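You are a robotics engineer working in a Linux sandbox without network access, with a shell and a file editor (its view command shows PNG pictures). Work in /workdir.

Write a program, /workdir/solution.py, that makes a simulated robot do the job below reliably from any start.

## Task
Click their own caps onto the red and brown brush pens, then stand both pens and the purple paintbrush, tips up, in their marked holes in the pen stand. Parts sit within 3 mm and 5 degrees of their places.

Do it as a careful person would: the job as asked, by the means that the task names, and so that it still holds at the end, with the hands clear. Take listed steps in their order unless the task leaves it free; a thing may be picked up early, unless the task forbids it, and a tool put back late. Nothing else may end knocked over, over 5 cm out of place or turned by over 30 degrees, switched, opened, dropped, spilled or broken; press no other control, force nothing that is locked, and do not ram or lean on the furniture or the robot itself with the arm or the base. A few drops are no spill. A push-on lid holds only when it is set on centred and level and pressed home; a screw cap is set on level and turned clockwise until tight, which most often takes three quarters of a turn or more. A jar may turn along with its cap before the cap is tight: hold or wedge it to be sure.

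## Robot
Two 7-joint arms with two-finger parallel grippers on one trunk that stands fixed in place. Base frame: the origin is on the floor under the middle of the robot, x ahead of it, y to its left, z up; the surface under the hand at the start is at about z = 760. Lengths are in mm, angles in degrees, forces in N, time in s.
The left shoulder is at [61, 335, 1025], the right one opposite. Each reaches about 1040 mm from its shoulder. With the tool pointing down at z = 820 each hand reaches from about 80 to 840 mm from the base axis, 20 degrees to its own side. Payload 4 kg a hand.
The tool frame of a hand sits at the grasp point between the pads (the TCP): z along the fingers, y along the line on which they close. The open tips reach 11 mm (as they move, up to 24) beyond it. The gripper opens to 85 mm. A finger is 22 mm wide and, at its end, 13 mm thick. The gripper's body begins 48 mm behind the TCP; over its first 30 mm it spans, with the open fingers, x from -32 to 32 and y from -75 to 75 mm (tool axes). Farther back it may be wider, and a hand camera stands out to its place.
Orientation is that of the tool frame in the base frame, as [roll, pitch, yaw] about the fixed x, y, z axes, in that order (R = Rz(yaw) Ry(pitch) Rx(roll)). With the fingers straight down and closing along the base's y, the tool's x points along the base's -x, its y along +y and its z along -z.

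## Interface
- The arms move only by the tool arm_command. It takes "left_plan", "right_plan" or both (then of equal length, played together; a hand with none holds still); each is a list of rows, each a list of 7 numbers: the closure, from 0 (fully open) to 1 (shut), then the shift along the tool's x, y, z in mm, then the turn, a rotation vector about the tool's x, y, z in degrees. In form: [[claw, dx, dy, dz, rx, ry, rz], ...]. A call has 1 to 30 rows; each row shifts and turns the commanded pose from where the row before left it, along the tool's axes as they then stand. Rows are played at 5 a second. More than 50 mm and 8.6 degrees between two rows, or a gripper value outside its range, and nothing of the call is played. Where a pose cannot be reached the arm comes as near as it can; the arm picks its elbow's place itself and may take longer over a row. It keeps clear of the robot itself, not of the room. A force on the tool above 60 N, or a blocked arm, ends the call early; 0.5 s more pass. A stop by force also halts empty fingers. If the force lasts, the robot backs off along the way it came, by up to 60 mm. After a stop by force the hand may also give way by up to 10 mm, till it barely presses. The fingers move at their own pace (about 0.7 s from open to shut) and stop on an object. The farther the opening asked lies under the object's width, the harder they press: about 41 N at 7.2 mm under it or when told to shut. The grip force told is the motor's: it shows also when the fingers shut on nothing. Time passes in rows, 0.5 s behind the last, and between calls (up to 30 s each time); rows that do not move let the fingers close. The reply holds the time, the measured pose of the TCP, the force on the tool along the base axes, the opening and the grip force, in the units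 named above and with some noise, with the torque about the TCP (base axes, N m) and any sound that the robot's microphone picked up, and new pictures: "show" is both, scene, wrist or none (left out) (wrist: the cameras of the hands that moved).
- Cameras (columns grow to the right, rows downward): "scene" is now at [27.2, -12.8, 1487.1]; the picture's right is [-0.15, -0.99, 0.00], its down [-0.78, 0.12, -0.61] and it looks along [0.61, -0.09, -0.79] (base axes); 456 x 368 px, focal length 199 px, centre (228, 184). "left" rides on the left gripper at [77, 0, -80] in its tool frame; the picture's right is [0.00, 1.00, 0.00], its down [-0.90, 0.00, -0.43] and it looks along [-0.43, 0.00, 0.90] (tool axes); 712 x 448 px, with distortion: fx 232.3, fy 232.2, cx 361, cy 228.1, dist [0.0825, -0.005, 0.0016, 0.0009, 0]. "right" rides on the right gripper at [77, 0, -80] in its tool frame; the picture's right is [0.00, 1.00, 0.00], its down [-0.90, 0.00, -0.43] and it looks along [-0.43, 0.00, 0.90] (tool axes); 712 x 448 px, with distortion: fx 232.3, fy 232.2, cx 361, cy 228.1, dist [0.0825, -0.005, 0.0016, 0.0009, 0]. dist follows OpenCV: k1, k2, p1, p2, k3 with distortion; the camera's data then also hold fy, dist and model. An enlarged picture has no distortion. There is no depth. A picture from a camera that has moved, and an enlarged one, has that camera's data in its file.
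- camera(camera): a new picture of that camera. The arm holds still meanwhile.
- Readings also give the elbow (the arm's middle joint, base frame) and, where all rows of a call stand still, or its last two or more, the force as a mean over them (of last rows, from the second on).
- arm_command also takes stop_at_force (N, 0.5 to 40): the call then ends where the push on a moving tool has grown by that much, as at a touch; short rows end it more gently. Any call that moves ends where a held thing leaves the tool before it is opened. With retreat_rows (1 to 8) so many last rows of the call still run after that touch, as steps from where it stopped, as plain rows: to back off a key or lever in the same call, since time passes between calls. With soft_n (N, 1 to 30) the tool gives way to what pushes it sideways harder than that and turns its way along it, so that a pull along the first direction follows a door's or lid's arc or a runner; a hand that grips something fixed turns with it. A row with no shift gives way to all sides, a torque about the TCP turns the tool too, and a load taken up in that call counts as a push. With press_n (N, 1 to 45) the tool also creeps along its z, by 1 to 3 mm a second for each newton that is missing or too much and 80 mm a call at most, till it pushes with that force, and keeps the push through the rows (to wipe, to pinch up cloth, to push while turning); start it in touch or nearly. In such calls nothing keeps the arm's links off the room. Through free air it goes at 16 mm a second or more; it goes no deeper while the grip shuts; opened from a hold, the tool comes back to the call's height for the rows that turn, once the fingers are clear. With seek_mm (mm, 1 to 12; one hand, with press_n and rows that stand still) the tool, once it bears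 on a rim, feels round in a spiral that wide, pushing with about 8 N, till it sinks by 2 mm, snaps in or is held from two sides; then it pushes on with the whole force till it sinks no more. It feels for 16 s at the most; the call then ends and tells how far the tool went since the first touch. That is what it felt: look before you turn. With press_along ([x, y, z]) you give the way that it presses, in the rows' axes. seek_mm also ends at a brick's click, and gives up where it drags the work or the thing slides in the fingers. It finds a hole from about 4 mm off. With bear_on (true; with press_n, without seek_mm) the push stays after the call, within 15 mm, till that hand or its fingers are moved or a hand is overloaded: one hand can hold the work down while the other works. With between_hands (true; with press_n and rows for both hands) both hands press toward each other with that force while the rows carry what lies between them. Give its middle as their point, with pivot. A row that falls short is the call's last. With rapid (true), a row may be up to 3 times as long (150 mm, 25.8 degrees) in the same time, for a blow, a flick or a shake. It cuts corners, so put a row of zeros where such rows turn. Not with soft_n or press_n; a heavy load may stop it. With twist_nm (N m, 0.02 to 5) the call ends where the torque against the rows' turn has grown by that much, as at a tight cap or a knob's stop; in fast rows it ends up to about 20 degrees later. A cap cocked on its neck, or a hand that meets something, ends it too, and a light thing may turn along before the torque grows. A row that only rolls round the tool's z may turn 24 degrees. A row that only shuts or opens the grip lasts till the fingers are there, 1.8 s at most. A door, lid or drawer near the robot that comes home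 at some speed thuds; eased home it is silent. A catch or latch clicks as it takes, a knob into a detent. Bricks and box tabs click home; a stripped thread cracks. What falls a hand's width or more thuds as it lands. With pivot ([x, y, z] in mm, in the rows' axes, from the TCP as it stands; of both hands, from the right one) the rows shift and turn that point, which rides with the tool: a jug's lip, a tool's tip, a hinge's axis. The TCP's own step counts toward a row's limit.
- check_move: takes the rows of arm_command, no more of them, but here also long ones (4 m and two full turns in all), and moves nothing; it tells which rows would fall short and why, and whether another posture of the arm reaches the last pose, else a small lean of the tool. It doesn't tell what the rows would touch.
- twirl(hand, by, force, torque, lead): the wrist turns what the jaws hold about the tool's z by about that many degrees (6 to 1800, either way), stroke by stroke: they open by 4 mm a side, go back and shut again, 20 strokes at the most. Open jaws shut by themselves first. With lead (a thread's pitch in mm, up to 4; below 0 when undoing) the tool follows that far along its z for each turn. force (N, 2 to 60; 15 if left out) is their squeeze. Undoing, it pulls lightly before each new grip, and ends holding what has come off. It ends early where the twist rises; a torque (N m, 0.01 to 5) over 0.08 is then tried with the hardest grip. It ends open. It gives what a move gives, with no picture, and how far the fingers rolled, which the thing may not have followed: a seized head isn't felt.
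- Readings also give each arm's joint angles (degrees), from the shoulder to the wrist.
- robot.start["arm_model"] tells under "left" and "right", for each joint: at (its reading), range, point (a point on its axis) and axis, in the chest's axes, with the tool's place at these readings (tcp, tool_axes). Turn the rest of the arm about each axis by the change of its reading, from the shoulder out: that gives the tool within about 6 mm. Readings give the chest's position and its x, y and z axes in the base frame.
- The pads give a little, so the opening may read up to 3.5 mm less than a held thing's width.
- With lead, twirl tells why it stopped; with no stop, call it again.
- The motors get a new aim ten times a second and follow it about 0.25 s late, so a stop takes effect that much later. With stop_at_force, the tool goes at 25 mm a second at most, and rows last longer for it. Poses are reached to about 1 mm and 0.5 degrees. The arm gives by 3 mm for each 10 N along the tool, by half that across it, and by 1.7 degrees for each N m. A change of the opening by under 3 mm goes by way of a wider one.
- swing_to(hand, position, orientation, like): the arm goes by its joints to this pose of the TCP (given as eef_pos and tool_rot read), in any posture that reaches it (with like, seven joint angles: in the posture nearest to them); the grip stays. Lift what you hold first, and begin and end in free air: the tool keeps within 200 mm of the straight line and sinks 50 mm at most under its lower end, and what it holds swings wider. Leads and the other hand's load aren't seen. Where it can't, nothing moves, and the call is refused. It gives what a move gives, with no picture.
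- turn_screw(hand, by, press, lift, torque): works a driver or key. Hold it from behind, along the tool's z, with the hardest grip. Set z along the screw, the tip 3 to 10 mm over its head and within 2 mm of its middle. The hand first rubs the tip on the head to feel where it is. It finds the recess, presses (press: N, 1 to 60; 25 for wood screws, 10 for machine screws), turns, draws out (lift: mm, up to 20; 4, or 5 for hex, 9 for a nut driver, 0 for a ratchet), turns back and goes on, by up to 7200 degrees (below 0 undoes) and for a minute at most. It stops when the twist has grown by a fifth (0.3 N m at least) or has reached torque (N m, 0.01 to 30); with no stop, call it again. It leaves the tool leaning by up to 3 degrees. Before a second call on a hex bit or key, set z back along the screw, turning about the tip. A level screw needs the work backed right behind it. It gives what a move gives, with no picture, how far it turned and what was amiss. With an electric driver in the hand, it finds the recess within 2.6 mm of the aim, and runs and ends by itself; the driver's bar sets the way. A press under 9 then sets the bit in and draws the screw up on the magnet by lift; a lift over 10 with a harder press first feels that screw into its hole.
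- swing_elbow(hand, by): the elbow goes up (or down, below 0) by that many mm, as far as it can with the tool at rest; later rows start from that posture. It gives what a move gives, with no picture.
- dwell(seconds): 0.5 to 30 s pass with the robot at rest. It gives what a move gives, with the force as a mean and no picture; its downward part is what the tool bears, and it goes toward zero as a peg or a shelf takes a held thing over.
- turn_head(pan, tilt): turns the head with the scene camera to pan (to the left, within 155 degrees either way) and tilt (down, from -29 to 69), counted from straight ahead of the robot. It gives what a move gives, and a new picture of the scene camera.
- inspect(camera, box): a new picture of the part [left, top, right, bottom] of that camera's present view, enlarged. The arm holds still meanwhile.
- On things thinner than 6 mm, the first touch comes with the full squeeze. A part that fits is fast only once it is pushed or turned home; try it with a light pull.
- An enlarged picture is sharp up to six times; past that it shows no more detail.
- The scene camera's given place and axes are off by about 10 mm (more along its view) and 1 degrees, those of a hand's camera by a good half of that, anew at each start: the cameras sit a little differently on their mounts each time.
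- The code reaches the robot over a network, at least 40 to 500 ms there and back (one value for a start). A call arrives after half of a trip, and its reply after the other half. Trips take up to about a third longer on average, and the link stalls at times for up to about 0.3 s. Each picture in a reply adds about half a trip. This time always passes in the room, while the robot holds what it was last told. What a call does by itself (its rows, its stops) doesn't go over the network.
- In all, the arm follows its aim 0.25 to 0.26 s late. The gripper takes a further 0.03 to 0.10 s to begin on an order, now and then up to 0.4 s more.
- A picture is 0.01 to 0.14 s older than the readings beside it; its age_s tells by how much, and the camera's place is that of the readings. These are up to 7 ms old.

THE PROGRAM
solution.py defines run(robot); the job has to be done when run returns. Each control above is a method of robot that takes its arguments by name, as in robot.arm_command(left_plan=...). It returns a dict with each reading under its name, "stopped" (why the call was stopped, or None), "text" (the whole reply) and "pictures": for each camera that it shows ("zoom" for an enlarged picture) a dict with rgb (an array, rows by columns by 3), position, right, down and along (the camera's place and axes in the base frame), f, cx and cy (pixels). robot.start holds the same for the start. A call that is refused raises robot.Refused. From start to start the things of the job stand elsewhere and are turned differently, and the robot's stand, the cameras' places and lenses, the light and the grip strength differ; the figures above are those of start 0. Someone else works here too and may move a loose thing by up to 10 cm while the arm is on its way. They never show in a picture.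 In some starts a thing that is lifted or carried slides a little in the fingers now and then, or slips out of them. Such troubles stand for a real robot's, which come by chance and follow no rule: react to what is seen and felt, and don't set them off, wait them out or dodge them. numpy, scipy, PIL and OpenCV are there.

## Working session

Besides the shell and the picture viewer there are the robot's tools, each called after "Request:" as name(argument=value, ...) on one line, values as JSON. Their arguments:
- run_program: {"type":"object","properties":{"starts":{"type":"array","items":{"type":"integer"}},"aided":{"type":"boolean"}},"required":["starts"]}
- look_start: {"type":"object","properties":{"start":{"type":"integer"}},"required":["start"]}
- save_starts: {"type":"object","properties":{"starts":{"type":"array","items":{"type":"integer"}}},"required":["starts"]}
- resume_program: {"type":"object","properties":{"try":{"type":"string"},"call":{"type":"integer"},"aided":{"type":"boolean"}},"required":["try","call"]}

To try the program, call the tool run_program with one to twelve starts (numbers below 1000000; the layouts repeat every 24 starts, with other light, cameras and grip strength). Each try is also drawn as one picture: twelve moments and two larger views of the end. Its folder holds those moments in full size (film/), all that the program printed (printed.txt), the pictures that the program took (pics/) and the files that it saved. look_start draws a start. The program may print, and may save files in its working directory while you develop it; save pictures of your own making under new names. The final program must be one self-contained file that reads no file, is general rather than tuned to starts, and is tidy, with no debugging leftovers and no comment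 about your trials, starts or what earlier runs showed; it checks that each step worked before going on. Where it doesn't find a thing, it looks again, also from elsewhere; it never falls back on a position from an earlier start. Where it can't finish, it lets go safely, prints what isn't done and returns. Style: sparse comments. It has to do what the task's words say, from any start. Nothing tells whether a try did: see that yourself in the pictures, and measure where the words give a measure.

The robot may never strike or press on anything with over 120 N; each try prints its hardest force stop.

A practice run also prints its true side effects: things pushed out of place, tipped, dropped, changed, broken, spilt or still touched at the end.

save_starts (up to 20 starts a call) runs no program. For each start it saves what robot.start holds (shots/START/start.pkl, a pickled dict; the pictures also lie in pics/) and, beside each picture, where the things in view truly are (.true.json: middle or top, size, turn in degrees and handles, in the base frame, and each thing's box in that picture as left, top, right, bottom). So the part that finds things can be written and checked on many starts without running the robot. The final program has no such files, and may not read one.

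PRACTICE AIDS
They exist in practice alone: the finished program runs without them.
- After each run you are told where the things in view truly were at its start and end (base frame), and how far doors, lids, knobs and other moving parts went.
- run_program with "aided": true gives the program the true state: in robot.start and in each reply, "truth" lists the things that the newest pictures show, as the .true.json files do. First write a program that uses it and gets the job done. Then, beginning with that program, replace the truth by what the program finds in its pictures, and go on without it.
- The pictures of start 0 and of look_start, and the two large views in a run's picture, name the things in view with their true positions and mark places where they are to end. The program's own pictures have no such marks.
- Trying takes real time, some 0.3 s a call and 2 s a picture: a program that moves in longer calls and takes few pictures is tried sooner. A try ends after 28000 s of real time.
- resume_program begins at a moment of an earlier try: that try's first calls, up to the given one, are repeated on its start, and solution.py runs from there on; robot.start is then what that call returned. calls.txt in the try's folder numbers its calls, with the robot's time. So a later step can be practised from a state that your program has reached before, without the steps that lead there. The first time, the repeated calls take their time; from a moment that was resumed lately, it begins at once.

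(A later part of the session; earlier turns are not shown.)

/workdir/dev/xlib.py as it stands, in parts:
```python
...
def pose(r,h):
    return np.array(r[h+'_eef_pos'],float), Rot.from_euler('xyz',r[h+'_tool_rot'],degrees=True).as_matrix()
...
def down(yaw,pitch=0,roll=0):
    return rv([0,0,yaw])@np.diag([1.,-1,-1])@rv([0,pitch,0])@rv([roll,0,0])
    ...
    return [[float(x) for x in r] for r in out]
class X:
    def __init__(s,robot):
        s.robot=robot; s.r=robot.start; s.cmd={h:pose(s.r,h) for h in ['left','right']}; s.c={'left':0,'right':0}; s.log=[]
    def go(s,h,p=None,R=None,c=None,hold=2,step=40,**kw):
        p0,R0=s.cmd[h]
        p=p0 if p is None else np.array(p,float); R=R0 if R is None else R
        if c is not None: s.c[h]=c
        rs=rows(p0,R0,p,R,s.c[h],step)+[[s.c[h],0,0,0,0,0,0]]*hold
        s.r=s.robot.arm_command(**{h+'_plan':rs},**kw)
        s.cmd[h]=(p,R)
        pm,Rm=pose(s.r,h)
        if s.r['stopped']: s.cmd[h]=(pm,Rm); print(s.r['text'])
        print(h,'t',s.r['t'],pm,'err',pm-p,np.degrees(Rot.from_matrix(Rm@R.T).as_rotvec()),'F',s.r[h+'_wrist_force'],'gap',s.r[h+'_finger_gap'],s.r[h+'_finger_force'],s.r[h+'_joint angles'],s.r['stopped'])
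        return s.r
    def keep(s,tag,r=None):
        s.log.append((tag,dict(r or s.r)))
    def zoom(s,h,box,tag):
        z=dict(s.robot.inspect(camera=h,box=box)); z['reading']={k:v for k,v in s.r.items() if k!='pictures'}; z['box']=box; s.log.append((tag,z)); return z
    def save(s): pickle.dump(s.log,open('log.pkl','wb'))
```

```bash
cd /workdir; cut -c1-420 runs/005_start3/printed.txt | grep -v -E "^(chest|head|left_|right_)"; ls runs/005_start3
```

```text
/workdir/runs/005_start3 True
right t 1.7 [ 400.9 -329.8 1049.6] err [ 0.9  0.2 -0.4] [0. 0. 0.] F [0.8, 0.6, 0.2] gap 85.3 0.2 [-32.0, 7.4, -35.9, 99.5, 4.5, 74.5, 175.1] None
left t 4.1 [512.9 -27.2 936.8] err [-2.1 -0.2 -3.2] [-0.  0.  0.] F [-0.6, 0.1, -0.3] gap 85.3 0.0 [18.8, 47.9, -43.0, 65.3, 31.2, 77.7, 121.9] None
left t 6.0 [561.3 -28.8 889.6] err [-1.58 -1.8  -1.96] [-0.19  0.   -0.03] F [-0.5, 0.4, -0.2] gap 85.3 0.2 [24.5, 71.5, -42.0, 21.0, 26.4, 107.9, 139.3] None
left t 8.4 [460.4 -27.8 909.4] err [ 0.12 -0.8  -0.95] [-0.09  0.1  -0.03] F [0.1, -0.1, 0.5] gap 85.3 0.1 [29.7, 34.3, -31.9, 95.7, 45.1, 51.1, 96.6] None
left t 10.3 [516.7  45.8 914.1] err [1.7  0.95 0.03] [-0.   0.  -0.1] F [0.1, 0.0, 0.5] gap 85.3 0.0 [-14.0, 46.0, -57.1, 91.9, 21.3, 46.9, 138.4] None
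left t 12.8 [515.7 -94.9 911.9] err [ 0.7   3.95 -2.17] [-1.7 -0.1  0.2] F [-0.3, 0.2, -0.9] gap 85.3 0.1 [48.4, 73.5, -26.9, 8.9, 41.6, 116.5, 132.1] None
left t 15.5 [515.5 -23.2 879.5] err [ 0.5  3.8 -0.5] [-1.06 -0.21 -0.  ] F [-0.2, -0.4, 0.7] gap 85.3 0.1 [15.1, 52.5, -47.6, 71.7, 37.8, 70.5, 162.4] None
left t 17.9 [515.  -23.1 919.6] err [  0.    3.9 -20.4] [-1.44  0.23 13.49] F [0.3, -0.2, -1.1] gap 85.3 0.1 [11.6, 82.7, -115.5, 68.3, 92.3, 114.9, 175.5] None
left t 18.8 [513.3 -28.  909.2] err [-1.7  30.06 33.29] [-14.23  -1.75  13.93] F [0.4, -0.2, 0.1] gap 85.3 0.1 [13.9, 84.0, -115.9, 66.6, 94.8, 116.9, 175.2] None
left t 19.7 [511.8 -26.9 909.6] err [ -3.2   0.1 -10.4] [ 0.7 -0.2 58.5] F [0.1, 0.3, 0.1] gap 85.3 0.0 [13.7, 84.0, -115.9, 67.2, 94.6, 116.9, 175.3] None
left t 20.6 [511.8 -27.  909.4] err [ -3.2   0.  -20.6] [  0.63  -0.5  103.5 ] F [0.6, 0.0, -0.4] gap 85.3 0.1 [13.7, 84.0, -115.9, 67.1, 94.6, 116.9, 175.3] None
left t 22.3 [502.4  14.4 850.7] err [-53.64  41.4  -22.06] [  0.61  -0.9  103.3 ] F [-0.4, 0.5, 0.3] gap 85.3 0.1 [-7.6, 92.1, -112.8, 97.3, 93.6, 94.2, 168.4] None
left t 25.8 [512.2 -26.2 940. ] err [ -2.8   0.8 -20. ] [  0.49  -0.68 103.4 ] F [-0.1, 1.1, -0.3] gap 85.3 0.0 [10.6, 68.2, -91.3, 64.2, 71.0, 101.1, 89.8] None
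left t 29.3 [511.5 -26.  939.3] err [ -3.5   1.  -20.7] [  0.58  -0.75 103.4 ] F [0.6, -0.2, 0.1] gap 85.3 0.1 [10.9, 62.2, -79.1, 64.3, 60.6, 93.8, 3.3] None
t: 32.0
taken dict_keys(['stopped', 'text', 'taken', 'truth', 'pictures'])
left t 35.2 [ 189.8 -217.9 1026. ] err [-210.2 -547.9  -24. ] [  0.65  -0.66 103.4 ] F [0.3, 1.2, 0.2] gap 85.3 0.0 [51.2, 54.3, -76.8, 55.8, 53.1, 100.9, -29.5] None
right t 40.0 [ 514.4 -108.4  936.5] err [-0.6 -1.4 -3.5] [ 0. -0.  0.] F [-0.2, 1.0, -0.2] gap 85.3 0.0 [-7.8, 49.1, -67.4, 82.3, 45.5, 78.5, 118.7] None
right t 42.3 [ 562.7 -105.5  892.5] err [-0.18  1.5   0.94] [ 0.19 -0.1  -0.17] F [0.1, 0.1, -1.0] gap 85.3 0.1 [0.1, 71.6, -76.7, 48.8, 52.3, 105.6, 130.2] None
right t 44.5 [ 459.5 -106.3  910.6] err [-0.78  0.7   0.25] [-0.19 -0.1   0.23] F [0.2, 0.6, 0.3] gap 85.3 0.1 [-10.8, 46.4, -79.1, 112.6, 72.2, 68.3, 82.8] None
right t 47.5 [489.3 -70.1 913.8] err [-25.7  -34.95  -0.27] [12.65 -9.86  1.99] F [-1.0, 0.3, 0.2] gap 85.3 0.1 [5.1, 76.0, -103.1, 87.1, 86.1, 116.4, 87.8] None
right t 50.0 [ 496.9 -209.8  879.2] err [-18.1  -30.95 -34.87] [ 12.55 -10.06   2.01] F [0.1, -0.4, -0.8] gap 85.3 0.1 [-44.7, 102.0, -121.4, 112.0, 81.4, 85.7, 118.2] None
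right t 52.5 [ 498.9 -132.5  863.3] err [-16.1 -25.5 -16.7] [ 12.43 -10.15   2.1 ] F [-0.8, -0.4, -0.4] gap 85.3 0.0 [-22.7, 83.4, -107.2, 108.7, 87.5, 90.9, 49.8] None
right t 54.8 [ 490.1 -145.7  922.1] err [-24.9 -38.7 -17.9] [12.47 -9.9   2.28] F [-0.1, -0.2, -0.3] gap 85.3 0.1 [-25.1, 75.9, -110.5, 106.3, 78.9, 91.5, 7.1] None
right t 56.2 [ 503.5 -165.5  853.9] err [-11.5  -27.44 -22.01] [12.63 -9.87  2.29] F [-0.2, 0.1, 0.3] gap 85.3 0.1 [-36.7, 93.3, -111.1, 112.3, 86.4, 81.6, 17.9] None
right t 58.5 [ 491.1 -142.1  902.3] err [-23.9 -35.1 -17.7] [12.33 -9.83  2.19] F [-0.8, 0.0, 0.4] gap 85.3 0.0 [-25.0, 76.6, -107.6, 107.5, 80.3, 89.0, -38.6] None
right t 60.8 [ 491.2 -143.4  911.1] err [-23.8 -36.4 -18.9] [12.16 -9.75  2.14] F [0.0, 0.6, 0.3] gap 85.3 0.0 [-26.1, 72.7, -105.1, 106.7, 77.2, 85.5, -82.0] None
right t 62.5 [ 541.3 -130.7  862.3] err [-14.74 -23.7  -10.46] [12.2  -9.79  2.37] F [0.3, 0.1, 0.9] gap 85.3 0.1 [-16.8, 81.1, -99.1, 77.3, 68.6, 95.6, -59.5] None
right t 66.0 [ 485.7 -151.4  939.9] err [-29.3 -44.4 -20.1] [ 12.65 -10.01   2.05] F [0.5, 0.0, 0.5] gap 85.3 0.1 [-24.3, 77.6, -116.0, 105.9, 79.1, 97.3, 6.1] None
right t 69.5 [ 486.4 -151.1  939.9] err [-28.6 -44.1 -20.1] [12.47 -9.93  2.29] F [-0.2, -0.5, -0.2] gap 85.3 0.0 [-23.9, 77.9, -116.3, 105.7, 79.3, 98.0, 96.3] None
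t: 72.2
taken dict_keys(['stopped', 'text', 'taken', 'truth', 'pictures'])
right t 73.9 [ 364.8 -137.9  874.8] err [ 14.8 -37.9 -25.2] [ 12.47 -10.03   2.3 ] F [-0.6, 0.4, 0.3] gap 85.3 0.0 [-20.7, 78.0, -112.6, 129.9, 80.1, 91.0, 70.0] None
right t 75.0 [ 365.  -137.9  874.8] err [ 15.  -37.9 -25.2] [12.47 -9.93  2.29] F [-0.4, -0.1, 0.6] gap 85.3 0.1 [-20.7, 78.1, -112.6, 129.8, 80.0, 91.0, 70.2] None
right t 76.2 [ 365.  -137.9  874.9] err [ 15.  -37.9 -25.1] [12.47 -9.93  2.29] F [0.2, -0.2, 0.2] gap 68.4 0.1 [-20.7, 78.1, -112.6, 129.8, 80.0, 91.0, 70.2] None
right t 77.5 [ 365.  -137.9  874.9] err [ 15.  -37.9 -25.1] [12.47 -9.93  2.29] F [0.5, 0.3, 0.9] gap 51.2 0.1 [-20.7, 78.1, -112.6, 129.8, 80.0, 91.0, 70.2] None
right t 79.0 [ 365.  -137.9  874.9] err [ 15.  -37.9 -25.1] [12.47 -9.93  2.29] F [0.7, 0.6, -0.1] gap 34.2 0.1 [-20.7, 78.1, -112.6, 129.8, 80.0, 91.0, 70.2] None
right t 80.7 [ 365.  -137.9  874.9] err [ 15.  -37.9 -25.1] [12.47 -9.93  2.29] F [1.5, -0.6, 0.2] gap 25.0 0.0 [-20.7, 78.1, -112.6, 129.8, 80.0, 91.0, 70.2] None
right t 81.8 [ 365.  -137.9  874.9] err [ 15.  -37.9 -25.1] [12.47 -9.93  2.29] F [0.3, -0.7, -0.3] gap 21.3 0.1 [-20.7, 78.1, -112.6, 129.8, 80.0, 91.0, 70.2] None
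right t 82.9 [ 365.  -137.9  874.8] err [ 15.  -37.9 -25.2] [12.47 -9.93  2.29] F [-0.6, 0.8, -0.4] gap 17.3 0.0 [-20.7, 78.1, -112.6, 129.8, 80.0, 91.0, 70.2] None
right t 84.0 [ 365.  -137.9  874.9] err [ 15.  -37.9 -25.1] [12.47 -9.93  2.29] F [-0.8, -0.3, -0.5] gap 12.4 0.1 [-20.7, 78.1, -112.6, 129.8, 80.0, 91.0, 70.2] None
right t 85.1 [ 365.  -137.9  874.8] err [ 15.  -37.9 -25.2] [12.47 -9.93  2.29] F [0.3, -0.3, -0.2] gap 8.6 0.0 [-20.7, 78.1, -112.6, 129.8, 80.0, 91.0, 70.2] None
right t 86.4 [ 365.  -137.9  874.9] err [ 15.  -37.9 -25.1] [12.47 -9.93  2.29] F [-0.1, 0.6, -0.2] gap 0.0 24.6 [-20.7, 78.1, -112.6, 129.8, 80.0, 91.0, 70.2] None
right t 87.7 [ 365.  -137.9  874.9] err [ 15.  -37.9 -25.1] [12.47 -9.93  2.29] F [-0.2, 0.9, 0.6] gap 16.9 0.1 [-20.7, 78.1, -112.6, 129.8, 80.0, 91.0, 70.2] None
right t 89.0 [ 365.  -137.9  874.9] err [ 15.  -37.9 -25.1] [12.47 -9.93  2.29] F [0.4, -1.0, 0.5] gap 26.0 0.0 [-20.7, 78.1, -112.6, 129.8, 80.0, 91.0, 70.2] None
right t 90.5 [ 365.  -137.9  874.8] err [ 15.  -37.9 -25.2] [12.47 -9.93  2.29] F [0.5, -0.3, 0.6] gap 50.8 0.0 [-20.7, 78.1, -112.6, 129.8, 80.0, 91.0, 70.2] None
right t 91.9 [ 365.  -137.9  874.9] err [ 15.  -37.9 -25.1] [12.47 -9.93  2.29] F [0.7, 0.2, 0.7] gap 84.8 0.1 [-20.7, 78.1, -112.6, 129.8, 80.0, 91.0, 70.2] None
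left hand would fall short: row 1 (row 1: the arm would meet the robot's body; short by 399.0 mm and 0.0 degrees; another posture of the arm reaches the last pose)
{'stopped': None, 'text': 'left hand would fall short: row 1, 2, 3 (row 1: the arm would meet the other arm; short by 1.0 mm and 87.0 degrees; no clear posture reaches the last pose from here; it does with the tool turned by [7.0, -29.0, 0.0] degrees about the base axes)', 'left hand would fall short': 'row 1, 2, 3 (row 1: the arm would meet the other arm; short by 1.0 mm and 87.0 degrees; no clear posture reaches th
{'stopped': None, 'text': 'left hand would fall short: row 1, 2, 3 (row 1: the arm would meet the other arm; short by 1.0 mm and 37.0 degrees; no clear posture reaches the last pose from here; it does with the tool turned by [3.0, -15.0, 0.0] degrees about the base axes)', 'left hand would fall short': 'row 1, 2, 3 (row 1: the arm would meet the other arm; short by 1.0 mm and 37.0 degrees; no clear posture reaches th
calls.txt
film
film.png
log.pkl
pics
printed.txt
solution.py
```

```bash
cd /workdir; python3 - <<'E'
import pickle
L=pickle.load(open('runs/005_start3/log.pkl','rb'))
for i in [0,4,6,8,16]:
    print(i,[l for l in L[i][1]['text'].split('\n') if not l.startswith(('left_','right_','chest','head'))], [k for k in L[i][1] if not k.startswith(('left_','right_','chest','head'))])
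E
grep -A20 "^t: 32" runs/005_start3/printed.txt | cut -c1-200
```

```text
0 ['t: 4.1', "left joints allow a turn about the tool's z of: [60.0, -340.0]"] ['stopped', 'text', 't', "left joints allow a turn about the tool's z of", 'truth', 'pictures']
4 ['t: 12.8', 'left hand out of reach, approached as far as the arm can: row 7 (row 7: joint 6 at its end (1 is at the shoulder); short by 4.0 mm and 1.0 degrees)', "left joints allow a turn about the tool's z of: [40.0, -310.0]"] ['stopped', 'text', 't', 'left hand out of reach, approached as far as the arm can', "left joints allow a turn about the tool's z of", 'truth', 'pictures']
6 ['t: 17.9', 'left hand out of reach, approached as far as the arm can: row 5 (row 5: joint 7 at its end (1 is at the shoulder); short by 8.0 mm and 6.0 degrees)', "left joints allow a turn about the tool's z of: [0.0, -350.0]"] ['stopped', 'text', 't', 'left hand out of reach, approached as far as the arm can', "left joints allow a turn about the tool's z of", 'truth', 'pictures']
8 ['t: 19.7', 'left hand out of reach, approached as far as the arm can: row 1 (row 1: joint 6, 7 at its end (1 is at the shoulder); short by 8.0 mm and 7.0 degrees)', "left joints allow a turn about the tool's z of: [0.0, -350.0]"] ['stopped', 'text', 't', 'left hand out of reach, approached as far as the arm can', "left joints allow a turn about the tool's z of", 'truth', 'pictures']
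16 ['t: 47.5', 'right hand out of reach, approached as far as the arm can: row 3 (row 3: the arm would meet the other arm; short by 22.0 mm and 8.0 degrees)', "right joints allow a turn about the tool's z of: [0.0, -80.0]"] ['stopped', 'text', 't', 'right hand out of reach, approached as far as the arm can', "right joints allow a turn about the tool's z of", 'truth', 'pictures']
t: 32.0
left_eef_pos: [511.4, -26.0, 939.1]
left_tool_rot: [-179.9, 0.8, -76.6]
left_wrist_force: [-0.3, 0.8, 0.0]
left_mean force: [-0.09, 0.01, -0.06]
left_torque: [-0.02, -0.04, -0.03]
left_finger_gap: 85.3
left_finger_force: 0.0
left_joint angles: [10.9, 62.2, -79.2, 64.3, 60.7, 93.8, 3.4]
left_elbow: [426.0, 271.4, 1228.2]
right_eef_pos: [401.1, -329.7, 1049.3]
right_tool_rot: [180.0, 0.0, 180.0]
right_wrist_force: [-0.5, -0.3, 0.5]
right_mean force: [0.1, -0.08, -0.02]
right_torque: [0.04, 0.02, 0.01]
right_finger_gap: 85.3
right_finger_force: 0.0
right_joint angles: [-31.9, 7.5, -35.9, 99.5, 4.5, 74.5, 175.0]
right_elbow: [100.2, -361.8, 1439.3]
chest position: [-0.1, 0.0, 1024.6]
chest axes: [[1.0, 0.0, 0.0], [0.0, 1.0, 0.0], [0.0, 0.0, 1.0]]
```

View /workdir/runs/005_start3/film.png

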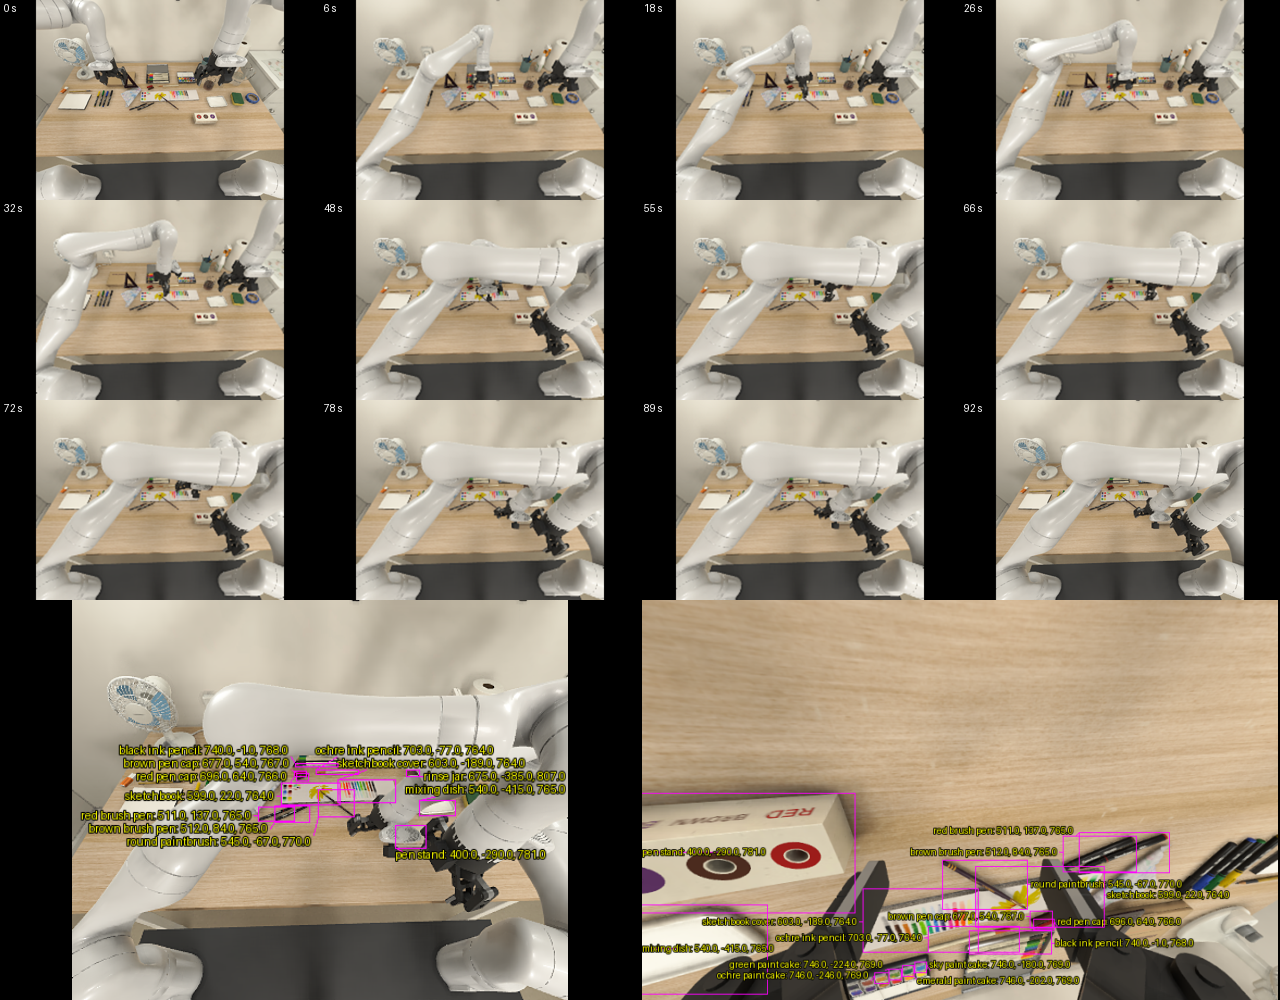

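```bash
cd /workdir; cat > dev/a1.py <<'E'
import pickle,numpy as np
from scipy.spatial.transform import Rotation as Rot
np.set_printoptions(precision=2,suppress=True,linewidth=200)
L=pickle.load(open('runs/005_start3/log.pkl','rb'))
S=pickle.load(open('shots/3/start.pkl','rb'))
def fk(h,q):
    m=S['arm_model'][h]; R=np.eye(3); t=np.zeros(3)
    for a,p,d in zip(m['axis'],m['point'],np.array(q)-m['at']):
        a=np.array(a)/np.linalg.norm(a); r=Rot.from_rotvec(a*np.radians(d)).as_matrix()
        t=t+R@(p-r@p); R=R@r
    return R@m['tcp']+t+S['chest position'], R@np.array(m['tool_axes']).T
for tag,r in L[:30]:
    h='left' if tag=='cal_left' else 'right'
    p=np.array(r[h+'_eef_pos']);R=Rot.from_euler('xyz',r[h+'_tool_rot'],degrees=True).as_matrix()
    c=r['pictures'][h]; Rc=np.array([c['right'],c['down'],c['along']]).T
    pf,Rf=fk(h,r[h+'_joint angles'])
    R0=np.array([[0,1,0],[-.9026,0,-.4305],[-.4305,0,.9026]]).T
    print(h,R.T@(c['position']-p),np.degrees(Rot.from_matrix(R.T@Rc@R0.T).as_rotvec()),'| fk-eef',pf-p,np.degrees(Rot.from_matrix(Rf@R.T).as_rotvec()),'| cam in fk',Rf.T@(c['position']-pf))
E
python3 dev/a1.py
```

```text
left [ 76.5   0.8 -79.7] [-0.07 -0.03  0.04] | fk-eef [-0.36 -0.31 -0.05] [-0.   -0.01 -0.05] | cam in fk [ 76.12   1.04 -79.77]
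left [ 76.05   0.74 -79.7 ] [-0.08 -0.04 -0.02] | fk-eef [ 0.2   0.47 -0.39] [0.03 0.01 0.04] | cam in fk [ 76.39   0.35 -79.98]
left [ 76.51   0.46 -79.49] [-0.04 -0.05 -0.01] | fk-eef [-0.35 -0.49  0.09] [-0.03 -0.03 -0.05] | cam in fk [ 76.17   0.85 -79.33]
left [ 76.56   0.54 -79.92] [-0.05 -0.02 -0.02] | fk-eef [0.09 0.2  0.13] [-0.01 -0.08  0.04] | cam in fk [ 76.53   0.41 -79.83]
left [ 76.28   0.57 -79.27] [-0.09  0.01 -0.01] | fk-eef [ 0.28  0.27 -0.06] [-0.03  0.04  0.01] | cam in fk [ 76.61   0.29 -79.38]
left [ 77.18   0.93 -79.74] [-0.03  0.   -0.01] | fk-eef [-0.85 -0.19 -0.28] [-0.    0.03 -0.04] | cam in fk [ 76.73   1.58 -79.99]
left [ 77.65   0.86 -79.53] [-0.07  0.02  0.03] | fk-eef [-0.24  0.32 -0.01] [-0.   -0.07 -0.05] | cam in fk [ 77.26   1.03 -79.56]
left [ 77.48   0.73 -79.76] [-0.06  0.09 -0.  ] | fk-eef [-0.23  0.15 -0.29] [0.08 0.04 0.02] | cam in fk [ 77.41   0.92 -79.93]
left [ 77.8    0.45 -79.46] [-0.08  0.1  -0.02] | fk-eef [-0.21  0.05 -0.45] [ 0.05 -0.05 -0.  ] | cam in fk [ 77.75   0.72 -79.86]
left [ 77.8    0.45 -79.56] [-0.04  0.11 -0.03] | fk-eef [ 0.09  0.22 -0.29] [ 0.05 -0.    0.09] | cam in fk [ 77.67   0.45 -79.79]
left [ 77.68   0.76 -79.91] [-0.03  0.02  0.04] | fk-eef [-0.31 -0.24  0.06] [-0.05 -0.   -0.04] | cam in fk [ 77.78   1.04 -79.98]
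left [ 76.51   0.97 -79.46] [-0.07 -0.07 -0.03] | fk-eef [0.14 0.02 0.02] [ 0.02 -0.1   0.04] | cam in fk [ 76.51   1.03 -79.58]
left [ 76.31  -0.75 -79.67] [ 0.01 -0.05 -0.03] | fk-eef [-0.51 -0.18 -0.63] [0.04 0.09 0.04] | cam in fk [ 76.16  -1.11 -80.37]
right [ 77.1  -0.5 -79.6] [-0.05 -0.02  0.03] | fk-eef [ 0.22 -0.8   0.12] [-0.08 -0.06 -0.05] | cam in fk [ 77.24   0.12 -79.56]
right [ 76.78  -0.4  -79.3 ] [-0.09  0.04 -0.02] | fk-eef [-0.02 -0.4  -0.39] [ 0.04  0.04 -0.01] | cam in fk [ 76.95   0.06 -79.63]
right [ 77.45   0.15 -79.35] [-0.01  0.    0.05] | fk-eef [-0.37 -0.22 -0.76] [-0.07  0.1  -0.09] | cam in fk [ 76.97   0.15 -79.8 ]
right [ 77.28  -0.11 -79.22] [-0.03 -0.05  0.02] | fk-eef [-0.08  0.21 -0.16] [-0.03 -0.02  0.05] | cam in fk [ 77.13  -0.3  -79.35]
right [ 77.37  -0.61 -79.75] [-0.03 -0.02 -0.02] | fk-eef [-0.1   0.16 -0.27] [-0.08  0.    0.02] | cam in fk [ 77.26  -0.66 -80.  ]
right [ 77.03  -0.66 -79.43] [-0.02  0.05  0.03] | fk-eef [ 0.33 -0.01  0.31] [ 0.07 -0.06 -0.09] | cam in fk [ 77.24  -0.93 -79.22]
right [ 76.25  -0.21 -79.26] [-0.04  0.08  0.04] | fk-eef [0.36 0.22 0.06] [ 0.07 -0.06 -0.07] | cam in fk [ 76.12  -0.57 -79.24]
right [ 76.39  -0.49 -79.6 ] [-0.03  0.05 -0.01] | fk-eef [-0.37  0.48 -0.39] [0.02 0.08 0.01] | cam in fk [ 76.14  -0.21 -80.08]
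right [ 76.1    0.08 -79.4 ] [-0.02  0.09  0.07] | fk-eef [-0.09 -0.15  0.08] [ 0.03  0.01 -0.1 ] | cam in fk [ 76.27  -0.08 -79.26]
right [ 76.48   0.33 -79.54] [ 0.09  0.08 -0.05] | fk-eef [0.   0.2  0.41] [ 0.03 -0.11  0.08] | cam in fk [ 76.53   0.68 -79.07]
right [ 76.61   0.2  -79.47] [0.06 0.09 0.01] | fk-eef [ 0.01 -0.1   0.07] [-0.07 -0.05 -0.04] | cam in fk [ 76.69   0.15 -79.32]
right [ 76.64  -0.36 -79.33] [0.01 0.02 0.03] | fk-eef [ 0.28  0.11 -0.12] [ 0.03  0.02 -0.04] | cam in fk [ 76.6   -0.7  -79.48]
right [ 77.29  -0.56 -79.53] [-0.06 -0.03 -0.01] | fk-eef [-0.34  0.04 -0.34] [-0.04  0.02  0.04] | cam in fk [ 76.94  -0.53 -79.77]
right [ 77.28  -0.37 -79.49] [-0.05 -0.03  0.02] | fk-eef [-0.38  0.24 -0.25] [0.02 0.03 0.08] | cam in fk [ 76.93  -0.42 -79.66]
right [ 77.3   -0.39 -79.39] [-0.05 -0.04  0.02] | fk-eef [-0.38  0.24 -0.35] [0.02 0.03 0.08] | cam in fk [ 76.93  -0.42 -79.66]
right [ 77.3   -0.39 -79.39] [-0.05 -0.04  0.02] | fk-eef [-0.38  0.24 -0.35] [0.02 0.03 0.08] | cam in fk [ 76.93  -0.42 -79.66]
right [ 77.3   -0.39 -79.39] [-0.04 -0.04  0.02] | fk-eef [-0.38  0.24 -0.35] [0.02 0.03 0.08] | cam in fk [ 76.93  -0.42 -79.66]
```

```bash
cd /workdir; cat > dev/a2.py <<'E'
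import pickle,numpy as np,cv2,time,itertools
from scipy.spatial.transform import Rotation as Rot
from scipy.optimize import least_squares
np.set_printoptions(precision=2,suppress=True,linewidth=200)
L=pickle.load(open('runs/005_start3/log.pkl','rb'))
R0=np.array([[0,1,0],[-.9026,0,-.4305],[-.4305,0,.9026]]).T; t0=np.array([77,0,-79.5])
sift=cv2.SIFT_create(2500,contrastThreshold=0.02)
for h in ['left','right']:
    V=[]
    for tag,r in L:
        if tag!='cal_'+h: continue
        c=r['pictures'][h]
        g=cv2.cvtColor(c['rgb'],cv2.COLOR_RGB2GRAY)
        k,d=sift.detectAndCompute(g,None)
        K=np.array([[c['f'],0,c['cx']],[0,c['fy'],c['cy']],[0,0,1]])
        uv=np.array([a.pt for a in k])
        n=cv2.undistortPointsIter(uv[:,None],K,c['dist'],None,None,(3,30,1e-9))[:,0]
        p=np.array(r[h+'_eef_pos']);R=Rot.from_euler('xyz',r[h+'_tool_rot'],degrees=True).as_matrix()
        Rc=Rot.from_matrix(np.array([c['right'],c['down'],c['along']]).T).as_matrix()
        V.append(dict(uv=uv,n=n,d=d,cam=(c['position'],Rc),eef=(p+R@t0,R@R0)))
    M=[]
    for i,j in itertools.combinations(range(len(V)),2):
        m=[a for a,b in cv2.BFMatcher().knnMatch(V[i]['d'],V[j]['d'],k=2) if a.distance<.7*b.distance]
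        if len(m)<10: continue
        a=np.array([x.queryIdx for x in m]);b=np.array([x.trainIdx for x in m])
        def hit(v,ix):
            p,R=v['cam']; d=np.c_[v['n'][ix],np.ones(len(ix))]@R.T
            return p+d*((764-p[2])/d[:,2])[:,None]
        ok=(np.linalg.norm(hit(V[i],a)-hit(V[j],b),axis=1)<25)&(np.linalg.norm(V[i]['uv'][a]-V[j]['uv'][b],axis=1)>3)
        if np.linalg.norm(V[i]['cam'][0]-V[j]['cam'][0])<30: continue
        M+= [(i,j,*V[i]['n'][x],*V[j]['n'][y]) for x,y in zip(a[ok],b[ok])]
    M=np.array(M); I=M[:,0].astype(int);J=M[:,1].astype(int); print(h,len(M))
    for src in ['cam','eef']:
      for extra in [0,1]:
        P=np.array([v[src][0] for v in V]);RR=np.array([v[src][1] for v in V])
        def res(x,pts=False):
            Rc=RR@Rot.from_rotvec(np.radians(x[3:6])).as_matrix(); Pc=P+RR@x[:3]
            s=1+x[6]/100 if extra else 1
            o=x[7:9]/232 if extra else 0
            a=np.einsum('nij,nj->ni',Rc[I],np.c_[M[:,2:4]*s+o,np.ones(len(M))]);b=np.einsum('nij,nj->ni',Rc[J],np.c_[M[:,4:6]*s+o,np.ones(len(M))])
            B=Pc[J]-Pc[I]
            e=np.einsum('ni,ni->n',np.cross(a,b),B)
            ga=np.einsum('nji,nj->ni',Rc[I],np.cross(b,B))[:,:2];gb=np.einsum('nji,nj->ni',Rc[J],np.cross(B,a))[:,:2]
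            if pts:
                n=np.cross(a,b); t=np.einsum('ni,ni->n',np.cross(B,b),n)/(n*n).sum(1); return Pc[I]+a*t[:,None]
            return 232*e/np.sqrt((ga**2).sum(1)+(gb**2).sum(1))
        s=least_squares(res,np.zeros(9 if extra else 6),loss='soft_l1',f_scale=1)
        s=least_squares(res,s.x,loss='cauchy',f_scale=.4)
        e=res(s.x); X=res(s.x,True); k=(abs(e)<.5)&(X[:,0]<480)&(X[:,1]>-200)
        print(src,R0@s.x[:3],s.x[3:],'med',np.median(abs(e)).round(3),'table',np.percentile(X[k,2],[25,50,75]),k.sum())
E
python3 dev/a2.py
```

```text
left 5255
cam [ 4.34 -3.6  -3.72] [ 0.06 -0.18  0.46] med 0.283 table [759.13 759.91 760.4 ] 511
cam [ 4.33 -3.82 -3.76] [ 0.04 -0.24  0.44 -0.25  0.52 -0.23] med 0.281 table [758.96 759.8  760.38] 508
eef [ 4.23 -4.14 -4.34] [ 0.11 -0.06  0.27] med 0.283 table [759.76 760.31 760.74] 525
eef [ 4.22 -4.49 -4.54] [ 0.11 -0.19  0.25  0.02  0.93 -0.07] med 0.278 table [759.84 760.3  760.77] 533
right 6432
cam [7.46 1.5  2.04] [-0.06 -0.27  0.53] med 0.213 table [758.33 758.82 759.37] 1075
cam [7.6  1.32 2.02] [-0.04 -0.3   0.49  0.25  0.35  0.28] med 0.21 table [758.36 758.87 759.43] 1076
eef [7.26 1.42 1.63] [-0.06 -0.27  0.48] med 0.229 table [759.25 759.81 760.22] 1068
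eef [7.5  1.19 1.56] [-0.03 -0.31  0.43  0.21  0.43  0.37] med 0.222 table [759.29 759.82 760.2 ] 1073
```

```bash
cd /workdir; cat > dev/a3.py <<'E'
import pickle,numpy as np
from scipy.spatial.transform import Rotation as Rot
np.set_printoptions(precision=2,suppress=True,linewidth=200)
S=pickle.load(open('shots/3/start.pkl','rb'))
for h in ['left','right']:
    m=S['arm_model'][h]; R=np.eye(3); t=np.zeros(3)
    for a,p,d in zip(m['axis'],m['point'],-np.array(m['at'])):
        print(R@a,R@p+t)
        a=np.array(a)/np.linalg.norm(a); r=Rot.from_rotvec(a*np.radians(d)).as_matrix()
        t=t+R@(p-r@p); R=R@r
    print(R@m['tcp']+t,R@np.array(m['tool_axes']).T)
E
python3 dev/a3.py
```

```text
[ 0.  0. -1.] [  60.   330.  -128.4]
[-0.  1.  0.] [ 60.   335.41   0.  ]
[0. 0. 1.] [ 60.02 341.74 210.34]
[-0.  1.  0.] [ 60.02 335.3  420.77]
[ 0. -0.  1.] [ 60.05 328.96 629.23]
[-0.  1. -0.] [ 60.02 328.84 735.1 ]
[0. 0. 1.] [ 60.03 328.63 902.6 ]
[  60.03  328.62 1044.6 ] [[-1.  0.  0.]
 [-0. -1.  0.]
 [ 0.  0.  1.]]
[0. 0. 1.] [  60.  -330.  -128.4]
[0. 1. 0.] [  60.01 -335.35   -0.  ]
[ 0. -0. -1.] [  59.96 -341.76  210.35]
[ 0.  1. -0.] [  60.   -335.36  420.74]
[ 0. -0. -1.] [  59.92 -329.03  629.15]
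[0. 1. 0.] [  59.93 -328.88  735.05]
[ 0. -0. -1.] [  59.86 -328.63  902.55]
[  59.81 -328.58 1044.55] [[-1. -0. -0.]
 [ 0. -1.  0.]
 [-0.  0.  1.]]
```

```bash
cd /workdir; cat > dev/p0_base.py <<'E'
import itertools

import cv2
import numpy as np
from scipy import ndimage
from scipy.optimize import least_squares
from scipy.spatial.transform import Rotation

X, Y, Z = np.eye(3)


class Trouble(Exception):
    """A step didn't work; the caller may look again and retry."""


def unit(v):
    return np.asarray(v, float) / (np.linalg.norm(v) + 1e-12)


def turn(axis, degrees):
    return Rotation.from_rotvec(unit(axis) * np.radians(degrees)).as_matrix()


def turn_vector(R):
    return Rotation.from_matrix(R).as_rotvec(degrees=True)


def angle(a, b):
    return np.degrees(np.arccos(np.clip(unit(a) @ unit(b), -1, 1)))


def heading(degrees):
    return turn(Z, degrees) @ X


def flat(v):
    return np.array([v[0], v[1], 0.0])


def frame(x, z):
    """Axes with this x, and z as near to the given one as can be."""
    x = unit(x)
    z = unit(z - (z @ x) * x)
    return np.column_stack([x, np.cross(z, x), z])


def listed(v):
    return [float(a) for a in v]


# ---------------------------------------------------------------- arms

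class Chain:
    """An arm's joints: forward kinematics and a choice of roomy postures."""

    def __init__(self, model, origin, axes):
        self.at = np.array(model["at"])
        self.limits = np.array(model["range"])
        self.axes = np.array(model["axis"]) @ axes
        self.points = np.array(model["point"]) @ axes + origin
        self.tcp = np.array(model["tcp"]) @ axes + origin
        self.tool = (np.array(model["tool_axes"]) @ axes).T
        tcp, self.upright_tool, points, straight = self.forward(np.zeros(7))
        self.signs = np.sign([a[1] if i % 2 else a[2] for i, a in enumerate(straight)])
        self.shoulder = np.array([*points[0, :2], points[1, 2]])
        self.lengths = np.diff([*points[1::2, 2], tcp[2]])
        self.side = np.sign(self.shoulder[1])

    def forward(self, q):
        R, t, points, axes = np.eye(3), np.zeros(3), [], []
        for axis, point, change in zip(self.axes, self.points, q - self.at):
            points.append(R @ point + t)
            axes.append(R @ axis)
            step = turn(axis, change)
            t, R = t + R @ (point - step @ point), R @ step
        return R @ self.tcp + t, R @ self.tool, np.array(points), axes

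    def postures(self, p, R):
        """Joint angles for a pose with their costs, cheapest first."""
        upper, fore, hand = self.lengths
        wrist = p - hand * R[:, 2]
        span = np.linalg.norm(wrist - self.shoulder)
        if not 265 < span < upper + fore - 6:
            return []
        line = (wrist - self.shoulder) / span
        along = (upper ** 2 - fore ** 2 + span ** 2) / (2 * span)
        up = unit(Z - line[2] * line)
        found = []
        for swivel in range(-20, 81, 10):
            out = turn(line, -self.side * swivel) @ up
            elbow = self.shoulder + along * line + np.sqrt(upper ** 2 - along ** 2) * out
            u = (elbow - self.shoulder) / upper
            q1, q2 = np.degrees([np.arctan2(u[1], u[0]), np.arccos(u[2])])
            if abs(q1) > 125:
                q1, q2 = q1 - np.copysign(180, q1), -q2
            A = turn(Z, q1) @ turn(Y, q2)
            f = A.T @ (wrist - elbow) / fore
            q3, q4 = np.degrees([np.arctan2(f[1], f[0]), np.arccos(f[2])])
            B = (A @ turn(Z, q3) @ turn(Y, q4)).T @ R @ self.upright_tool.T
            q5, q7 = np.degrees([np.arctan2(B[1, 2], B[0, 2]), np.arctan2(B[2, 1], -B[2, 0])])
            q6 = np.degrees(np.arccos(np.clip(B[2, 2], -1, 1)))
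            q = np.array([q1, q2, q3, q4, q5, q6, q7]) * self.signs
            room = np.minimum(q - self.limits[:, 0], self.limits[:, 1] - q)
            if room.min() > 4 and elbow[2] > self.shoulder[2] - 20:
                cost = ((swivel - 25) / 40) ** 2 + (np.maximum(0, 1 - room / 25) ** 2).sum() * 6
                cost += 6 * max(0, 1 - q6 / 30) ** 2 + 4 * max(0, 1 - abs(q2) / 15) ** 2
                found.append((cost, q))
        return sorted(found, key=lambda entry: entry[0])

    def strain(self, p, R):
        found = self.postures(p, R)
        return found[0][0] if found else np.inf
E
cat > dev/x3.py <<'E'
def run(robot):
    x=X_(robot)
    S=robot.start
    ch={h:Chain(S['arm_model'][h],np.array(S['chest position']),np.array(S['chest axes'])) for h in ['left','right']}
    def swing(h,p,R):
        p=np.array(p,float)
        f=ch[h].postures(p,R)
        if not f: print('no posture',h,p); return False
        t0=x.r['t']
        try:
            x.r=robot.swing_to(hand=h,position=listed(p),orientation=listed(Rot.from_matrix(R).as_euler('xyz',degrees=True)),like=listed(f[0][1]))
        except robot.Refused as e:
            print('refused',e); return False
        pm,Rm=pose(x.r,h); x.cmd[h]=(pm,Rm)
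        print('swing',h,round(x.r['t']-t0,1),round(f[0][0],2),f[0][1].round(),x.r[h+'_joint angles'],'err',pm-p,turn_vector(Rm@R.T),[l for l in x.r['text'].split('\n')[1:] if not l.startswith(('left_','right_','chest','head','left joints','right joints'))])
        x.r=robot.dwell(seconds=.5)
        pm2,Rm2=pose(x.r,h); x.cmd[h]=(pm2,Rm2); print('   after',pm2-pm,turn_vector(Rm2@Rm.T))
        return True
    def snap(h,tag):
        z=dict(robot.camera(camera=h)); z.update({k:v for k,v in x.r.items() if k!='pictures'}); x.log.append((tag,z))
    T={t['name']:t for t in S['truth']}
    c=np.array(T['round paintbrush']['centre']); c[2]=760
    swing('right',[350,-400,1000],down(180))
    h='left'
    for yaw,pit,rol,d in [(180,0,0,180),(180,20,0,140),(180,-20,0,160),(200,0,-25,170),(240,0,0,120),(270,15,0,180),(315,0,0,160),(360,0,0,170),(270,-15,0,120)]:
        R=down(yaw,pit,rol)
        if swing(h,c+[-30,120,0]-R[:,2]*d,R): snap(h,'cal_left')
    def over(name,yaw,dist,box):
        R=down(yaw,25.5); p=np.array(T[name]['centre'])+[0,0,dist]-R@[77,0,-79.5]
        if swing('left',p,R):
            x.zoom('left',box,name)
    over('red brush pen',204,170,[241,148,481,308])
    x.zoom('left',[241,178,381,278],'pen front'); x.zoom('left',[341,178,481,278],'pen back')
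    over('red pen cap',197,170,[291,178,431,278])
    over('round paintbrush',291,170,[211,128,511,328])
    x.zoom('left',[211,178,371,278],'brush a'); x.zoom('left',[351,178,511,278],'brush b')
    swing('left',[380,150,830],down(180))
    for cl in [0.76,0.3]:
        x.go('left',[380,150,795],c=cl)
        x.go('left',[380,150,765],stop_at_force=3,step=2,hold=0)
        x.go('left',[380,150,800])
    for d in [.3,.3,.3,-.3,-.3,-.3,1,-1,-1,1]:
        p=x.cmd['left'][0]+[d,d,d]
        x.go('left',p); x.zoom('left',[301,78,421,158],'step')
    x.go('left',[380,150,900],c=0.87)
    for yawL,yawR in [(360,180),(180,0)]:
        RL=turn(X,-45)@down(yawL); RR=turn(X,45)@down(yawR)
        m=np.array([400,30,860])
        swing('left',m+[0,150,50],RL); swing('right',m+[0,-150,50],RR)
        x.go('right',c=.82)
        for dd in [60,45,35,28]:
            x.go('left',m-RL[:,0]*dd-RL[:,2]*19,RL); x.go('right',m-RR[:,0]*dd-RR[:,2]*19,RR)
            print([l for l in x.r['text'].split('\n')[1:] if not l.startswith(('left_','right_','chest','head','left joints','right joints'))])
            if dd in(60,35): snap('left','v'); snap('right','v')
        x.zoom('scene',[150,150,300,270],'vs')
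        x.go('left',m+[0,150,50]); x.go('right',m+[0,-150,50])
    x.save()
E
sed -i 's/^class X:/class X_:/' dev/xlib.py
cat dev/p0_base.py dev/xlib.py dev/x3.py > solution.py
```

```text
(no output)
```

Request:
run_program(starts=[3], aided=true)

```text
start 3: the program ran to its end; ended at 175 s after 108 calls; force stops 0; side effects: none; picture: runs/006_start3/film.png
truly, at the start (base frame, mm): red brush pen middle [511.0, 137.0, 765.0], turned -156.0 degrees; brown brush pen middle [512.0, 84.0, 765.0], turned -153.0 degrees; round paintbrush middle [545.0, -67.0, 770.0], turned -69.0 degrees; red pen cap middle [696.0, 64.0, 766.0], turned 17.0 degrees; brown pen cap middle [677.0, 54.0, 767.0], turned 25.0 degrees; stained paper towel middle [613.0, 198.0, 764.0]; black brush pen middle [587.0, 349.0, 766.0], turned -94.0 degrees; blue brush pen middle [581.0, 379.0, 766.0], turned -94.0 degrees; black pen cap middle [637.0, 347.0, 767.0], turned -94.0 degrees; green brush pen middle [587.0, 407.0, 766.0], turned -91.0 degrees; pen stand middle [400.0, -290.0, 781.0], turned -90.0 degrees; blue pen cap middle [631.0, 378.0, 767.0], turned -94.0 degrees; set square middle [763.0, 207.0, 785.0], turned -87.0 degrees; yellow brush pen middle [581.0, 439.0, 766.0], turned -92.0 degrees; sketchbook middle [599.0, 22.0, 764.0], turned -89.0 degrees; green pen cap middle [637.0, 408.0, 767.0], turned -91.0 degrees
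truly, at the end (base frame, mm): red brush pen middle [511.0, 137.0, 765.0], turned -156.0 degrees; brown brush pen middle [512.0, 84.0, 765.0], turned -153.0 degrees; round paintbrush middle [545.0, -67.0, 770.0], turned -69.0 degrees; red pen cap middle [696.0, 64.0, 766.0], turned 17.0 degrees; brown pen cap middle [677.0, 54.0, 767.0], turned 25.0 degrees; pen stand middle [400.0, -290.0, 781.0], turned -90.0 degrees; stained paper towel middle [613.0, 198.0, 764.0]; sketchbook cover middle [603.0, -189.0, 764.0], turned to -0.0 degrees (shut 180.0, open 0.0); black brush pen middle [587.0, 349.0, 766.0], turned -94.0 degrees; sketchbook middle [599.0, 22.0, 764.0], turned -89.0 degrees; blue brush pen middle [581.0, 379.0, 766.0], turned -94.0 degrees; green brush pen middle [587.0, 407.0, 766.0], turned -91.0 degrees; black pen cap middle [637.0, 347.0, 767.0], turned -94.0 degrees; blue pen cap middle [631.0, 378.0, 767.0], turned -94.0 degrees; ochre ink pencil middle [703.0, -77.0, 764.0], turned 3.0 degrees; yellow brush pen middle [581.0, 439.0, 766.0], turned -92.0 degrees
truly, parts that move: sketchbook cover turns from 180 (shut) to 0 (open) degrees: -0 at the start, -0 to -0 on the way, -0 at the end
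15.2 0.1 [-8.1, 42.7, -39.5, 115.9, -55.0, 20.1, -148.5] None
[]
left t 133.7 [400.6 180.7 910. ] err [0.6 0.7 0. ] [-0.1  0.   0. ] F [1.2, 0.1, -0.4] gap 11.2 0.0 [-38.0, 32.3, -35.9, 122.1, -40.4, 43.7, 38.6] None
right t 135.6 [ 396.9 -118.8  909.8] err [-3.1  1.2 -0.2] [-0.1  0.2 -0.1] F [-0.2, -0.4, 0.4] gap 15.2 0.0 [-29.0, 31.6, -37.3, 124.0, -47.7, 36.8, -143.2] None
swing left 10.0 0.11 [ -40.   32.  -39.  123.  -40.   43. -143.] [-41.0, 33.5, -40.3, 122.4, -37.8, 41.5, -144.2] err [-0.1  0.  -0.1] [-0.1 -0.1  0.2] []
   after [-0.1  0.   0. ] [0. 0. 0.]
swing right 9.8 0.2 [-30.  31. -39. 124. -47.  37.  36.] [-30.2, 32.4, -39.0, 123.5, -46.0, 36.2, 35.2] err [ 0.  -0.1  0.2] [-0.1  0.1 -0.3] []
   after [ 0.  -0.1  0. ] [0. 0. 0.]
right t 158.8 [ 400.  -120.2  910.2] err [0. 0. 0.] [0. 0. 0.] F [-0.4, -0.5, 0.6] gap 15.2 0.0 [-30.2, 32.4, -39.0, 123.5, -46.0, 36.2, 35.2] None
left t 160.7 [461.6  43.3 873.7] err [ 1.6  -0.14  0.26] [-0.1  0.1  0. ] F [-0.3, 0.0, -0.7] gap 11.2 0.1 [-17.0, 43.7, -39.2, 112.5, -42.7, 27.4, -153.5] None
right t 162.6 [336.5  16.6 877.3] err [-3.5   0.04  3.86] [-0.1  0.1  0.2] F [-0.4, 0.8, 0.1] gap 15.2 0.0 [-18.3, 49.1, -64.3, 130.7, -68.1, -3.7, 43.0] None
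[]
left t 164.2 [447.3  44.3 874.2] err [2.3  0.86 0.76] [-0.1  0.  -0. ] F [-0.3, -1.0, 0.8] gap 11.2 0.1 [-18.1, 43.1, -40.7, 115.2, -44.1, 25.7, -152.0] None
right t 165.4 [352.9  17.  876.8] err [-2.1   0.44  3.36] [-0.1  0.1  0.2] F [0.4, 0.1, -0.8] gap 15.2 0.0 [-15.8, 45.6, -57.4, 128.2, -68.2, 3.3, 43.4] None
[]
left t 166.7 [437.2  44.8 873.5] err [2.2  1.36 0.06] [-0.1  0.  -0. ] F [-0.3, 0.4, 1.0] gap 11.2 0.0 [-18.9, 43.0, -41.9, 117.1, -45.1, 24.2, -150.9] None
right t 167.9 [362.5  16.4 875.2] err [-2.5  -0.16  1.76] [-0.1  0.1  0.2] F [-0.8, 1.5, -0.5] gap 15.2 0.2 [-14.3, 44.4, -53.7, 126.7, -67.0, 6.7, 42.5] None
[]
left t 169.5 [429.1  44.2 873.3] err [ 1.1   0.76 -0.14] [-0.1  0.1  0. ] F [-0.6, -0.6, 0.3] gap 11.2 0.1 [-19.5, 42.8, -42.9, 118.6, -46.0, 23.0, -150.0] None
right t 170.7 [370.2  15.3 874.9] err [-1.8  -1.26  1.46] [-0.1  0.1  0.2] F [0.0, 0.5, -0.3] gap 15.2 0.1 [-13.3, 43.4, -50.9, 125.5, -65.7, 9.4, 41.4] None
[]
left t 172.7 [401.  177.9 911.9] err [ 1.  -2.1  1.9] [-0.1  0.  -0. ] F [-0.3, 0.7, 0.2] gap 11.2 0.0 [-40.7, 33.4, -40.4, 122.0, -37.6, 41.9, -144.9] None
right t 174.5 [ 399.  -122.8  912.8] err [-1.  -2.8  2.8] [-0.1  0.1  0.1] F [0.5, -0.6, 0.6] gap 15.2 0.1 [-29.0, 31.2, -36.5, 123.3, -47.0, 38.3, 36.6] None
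```

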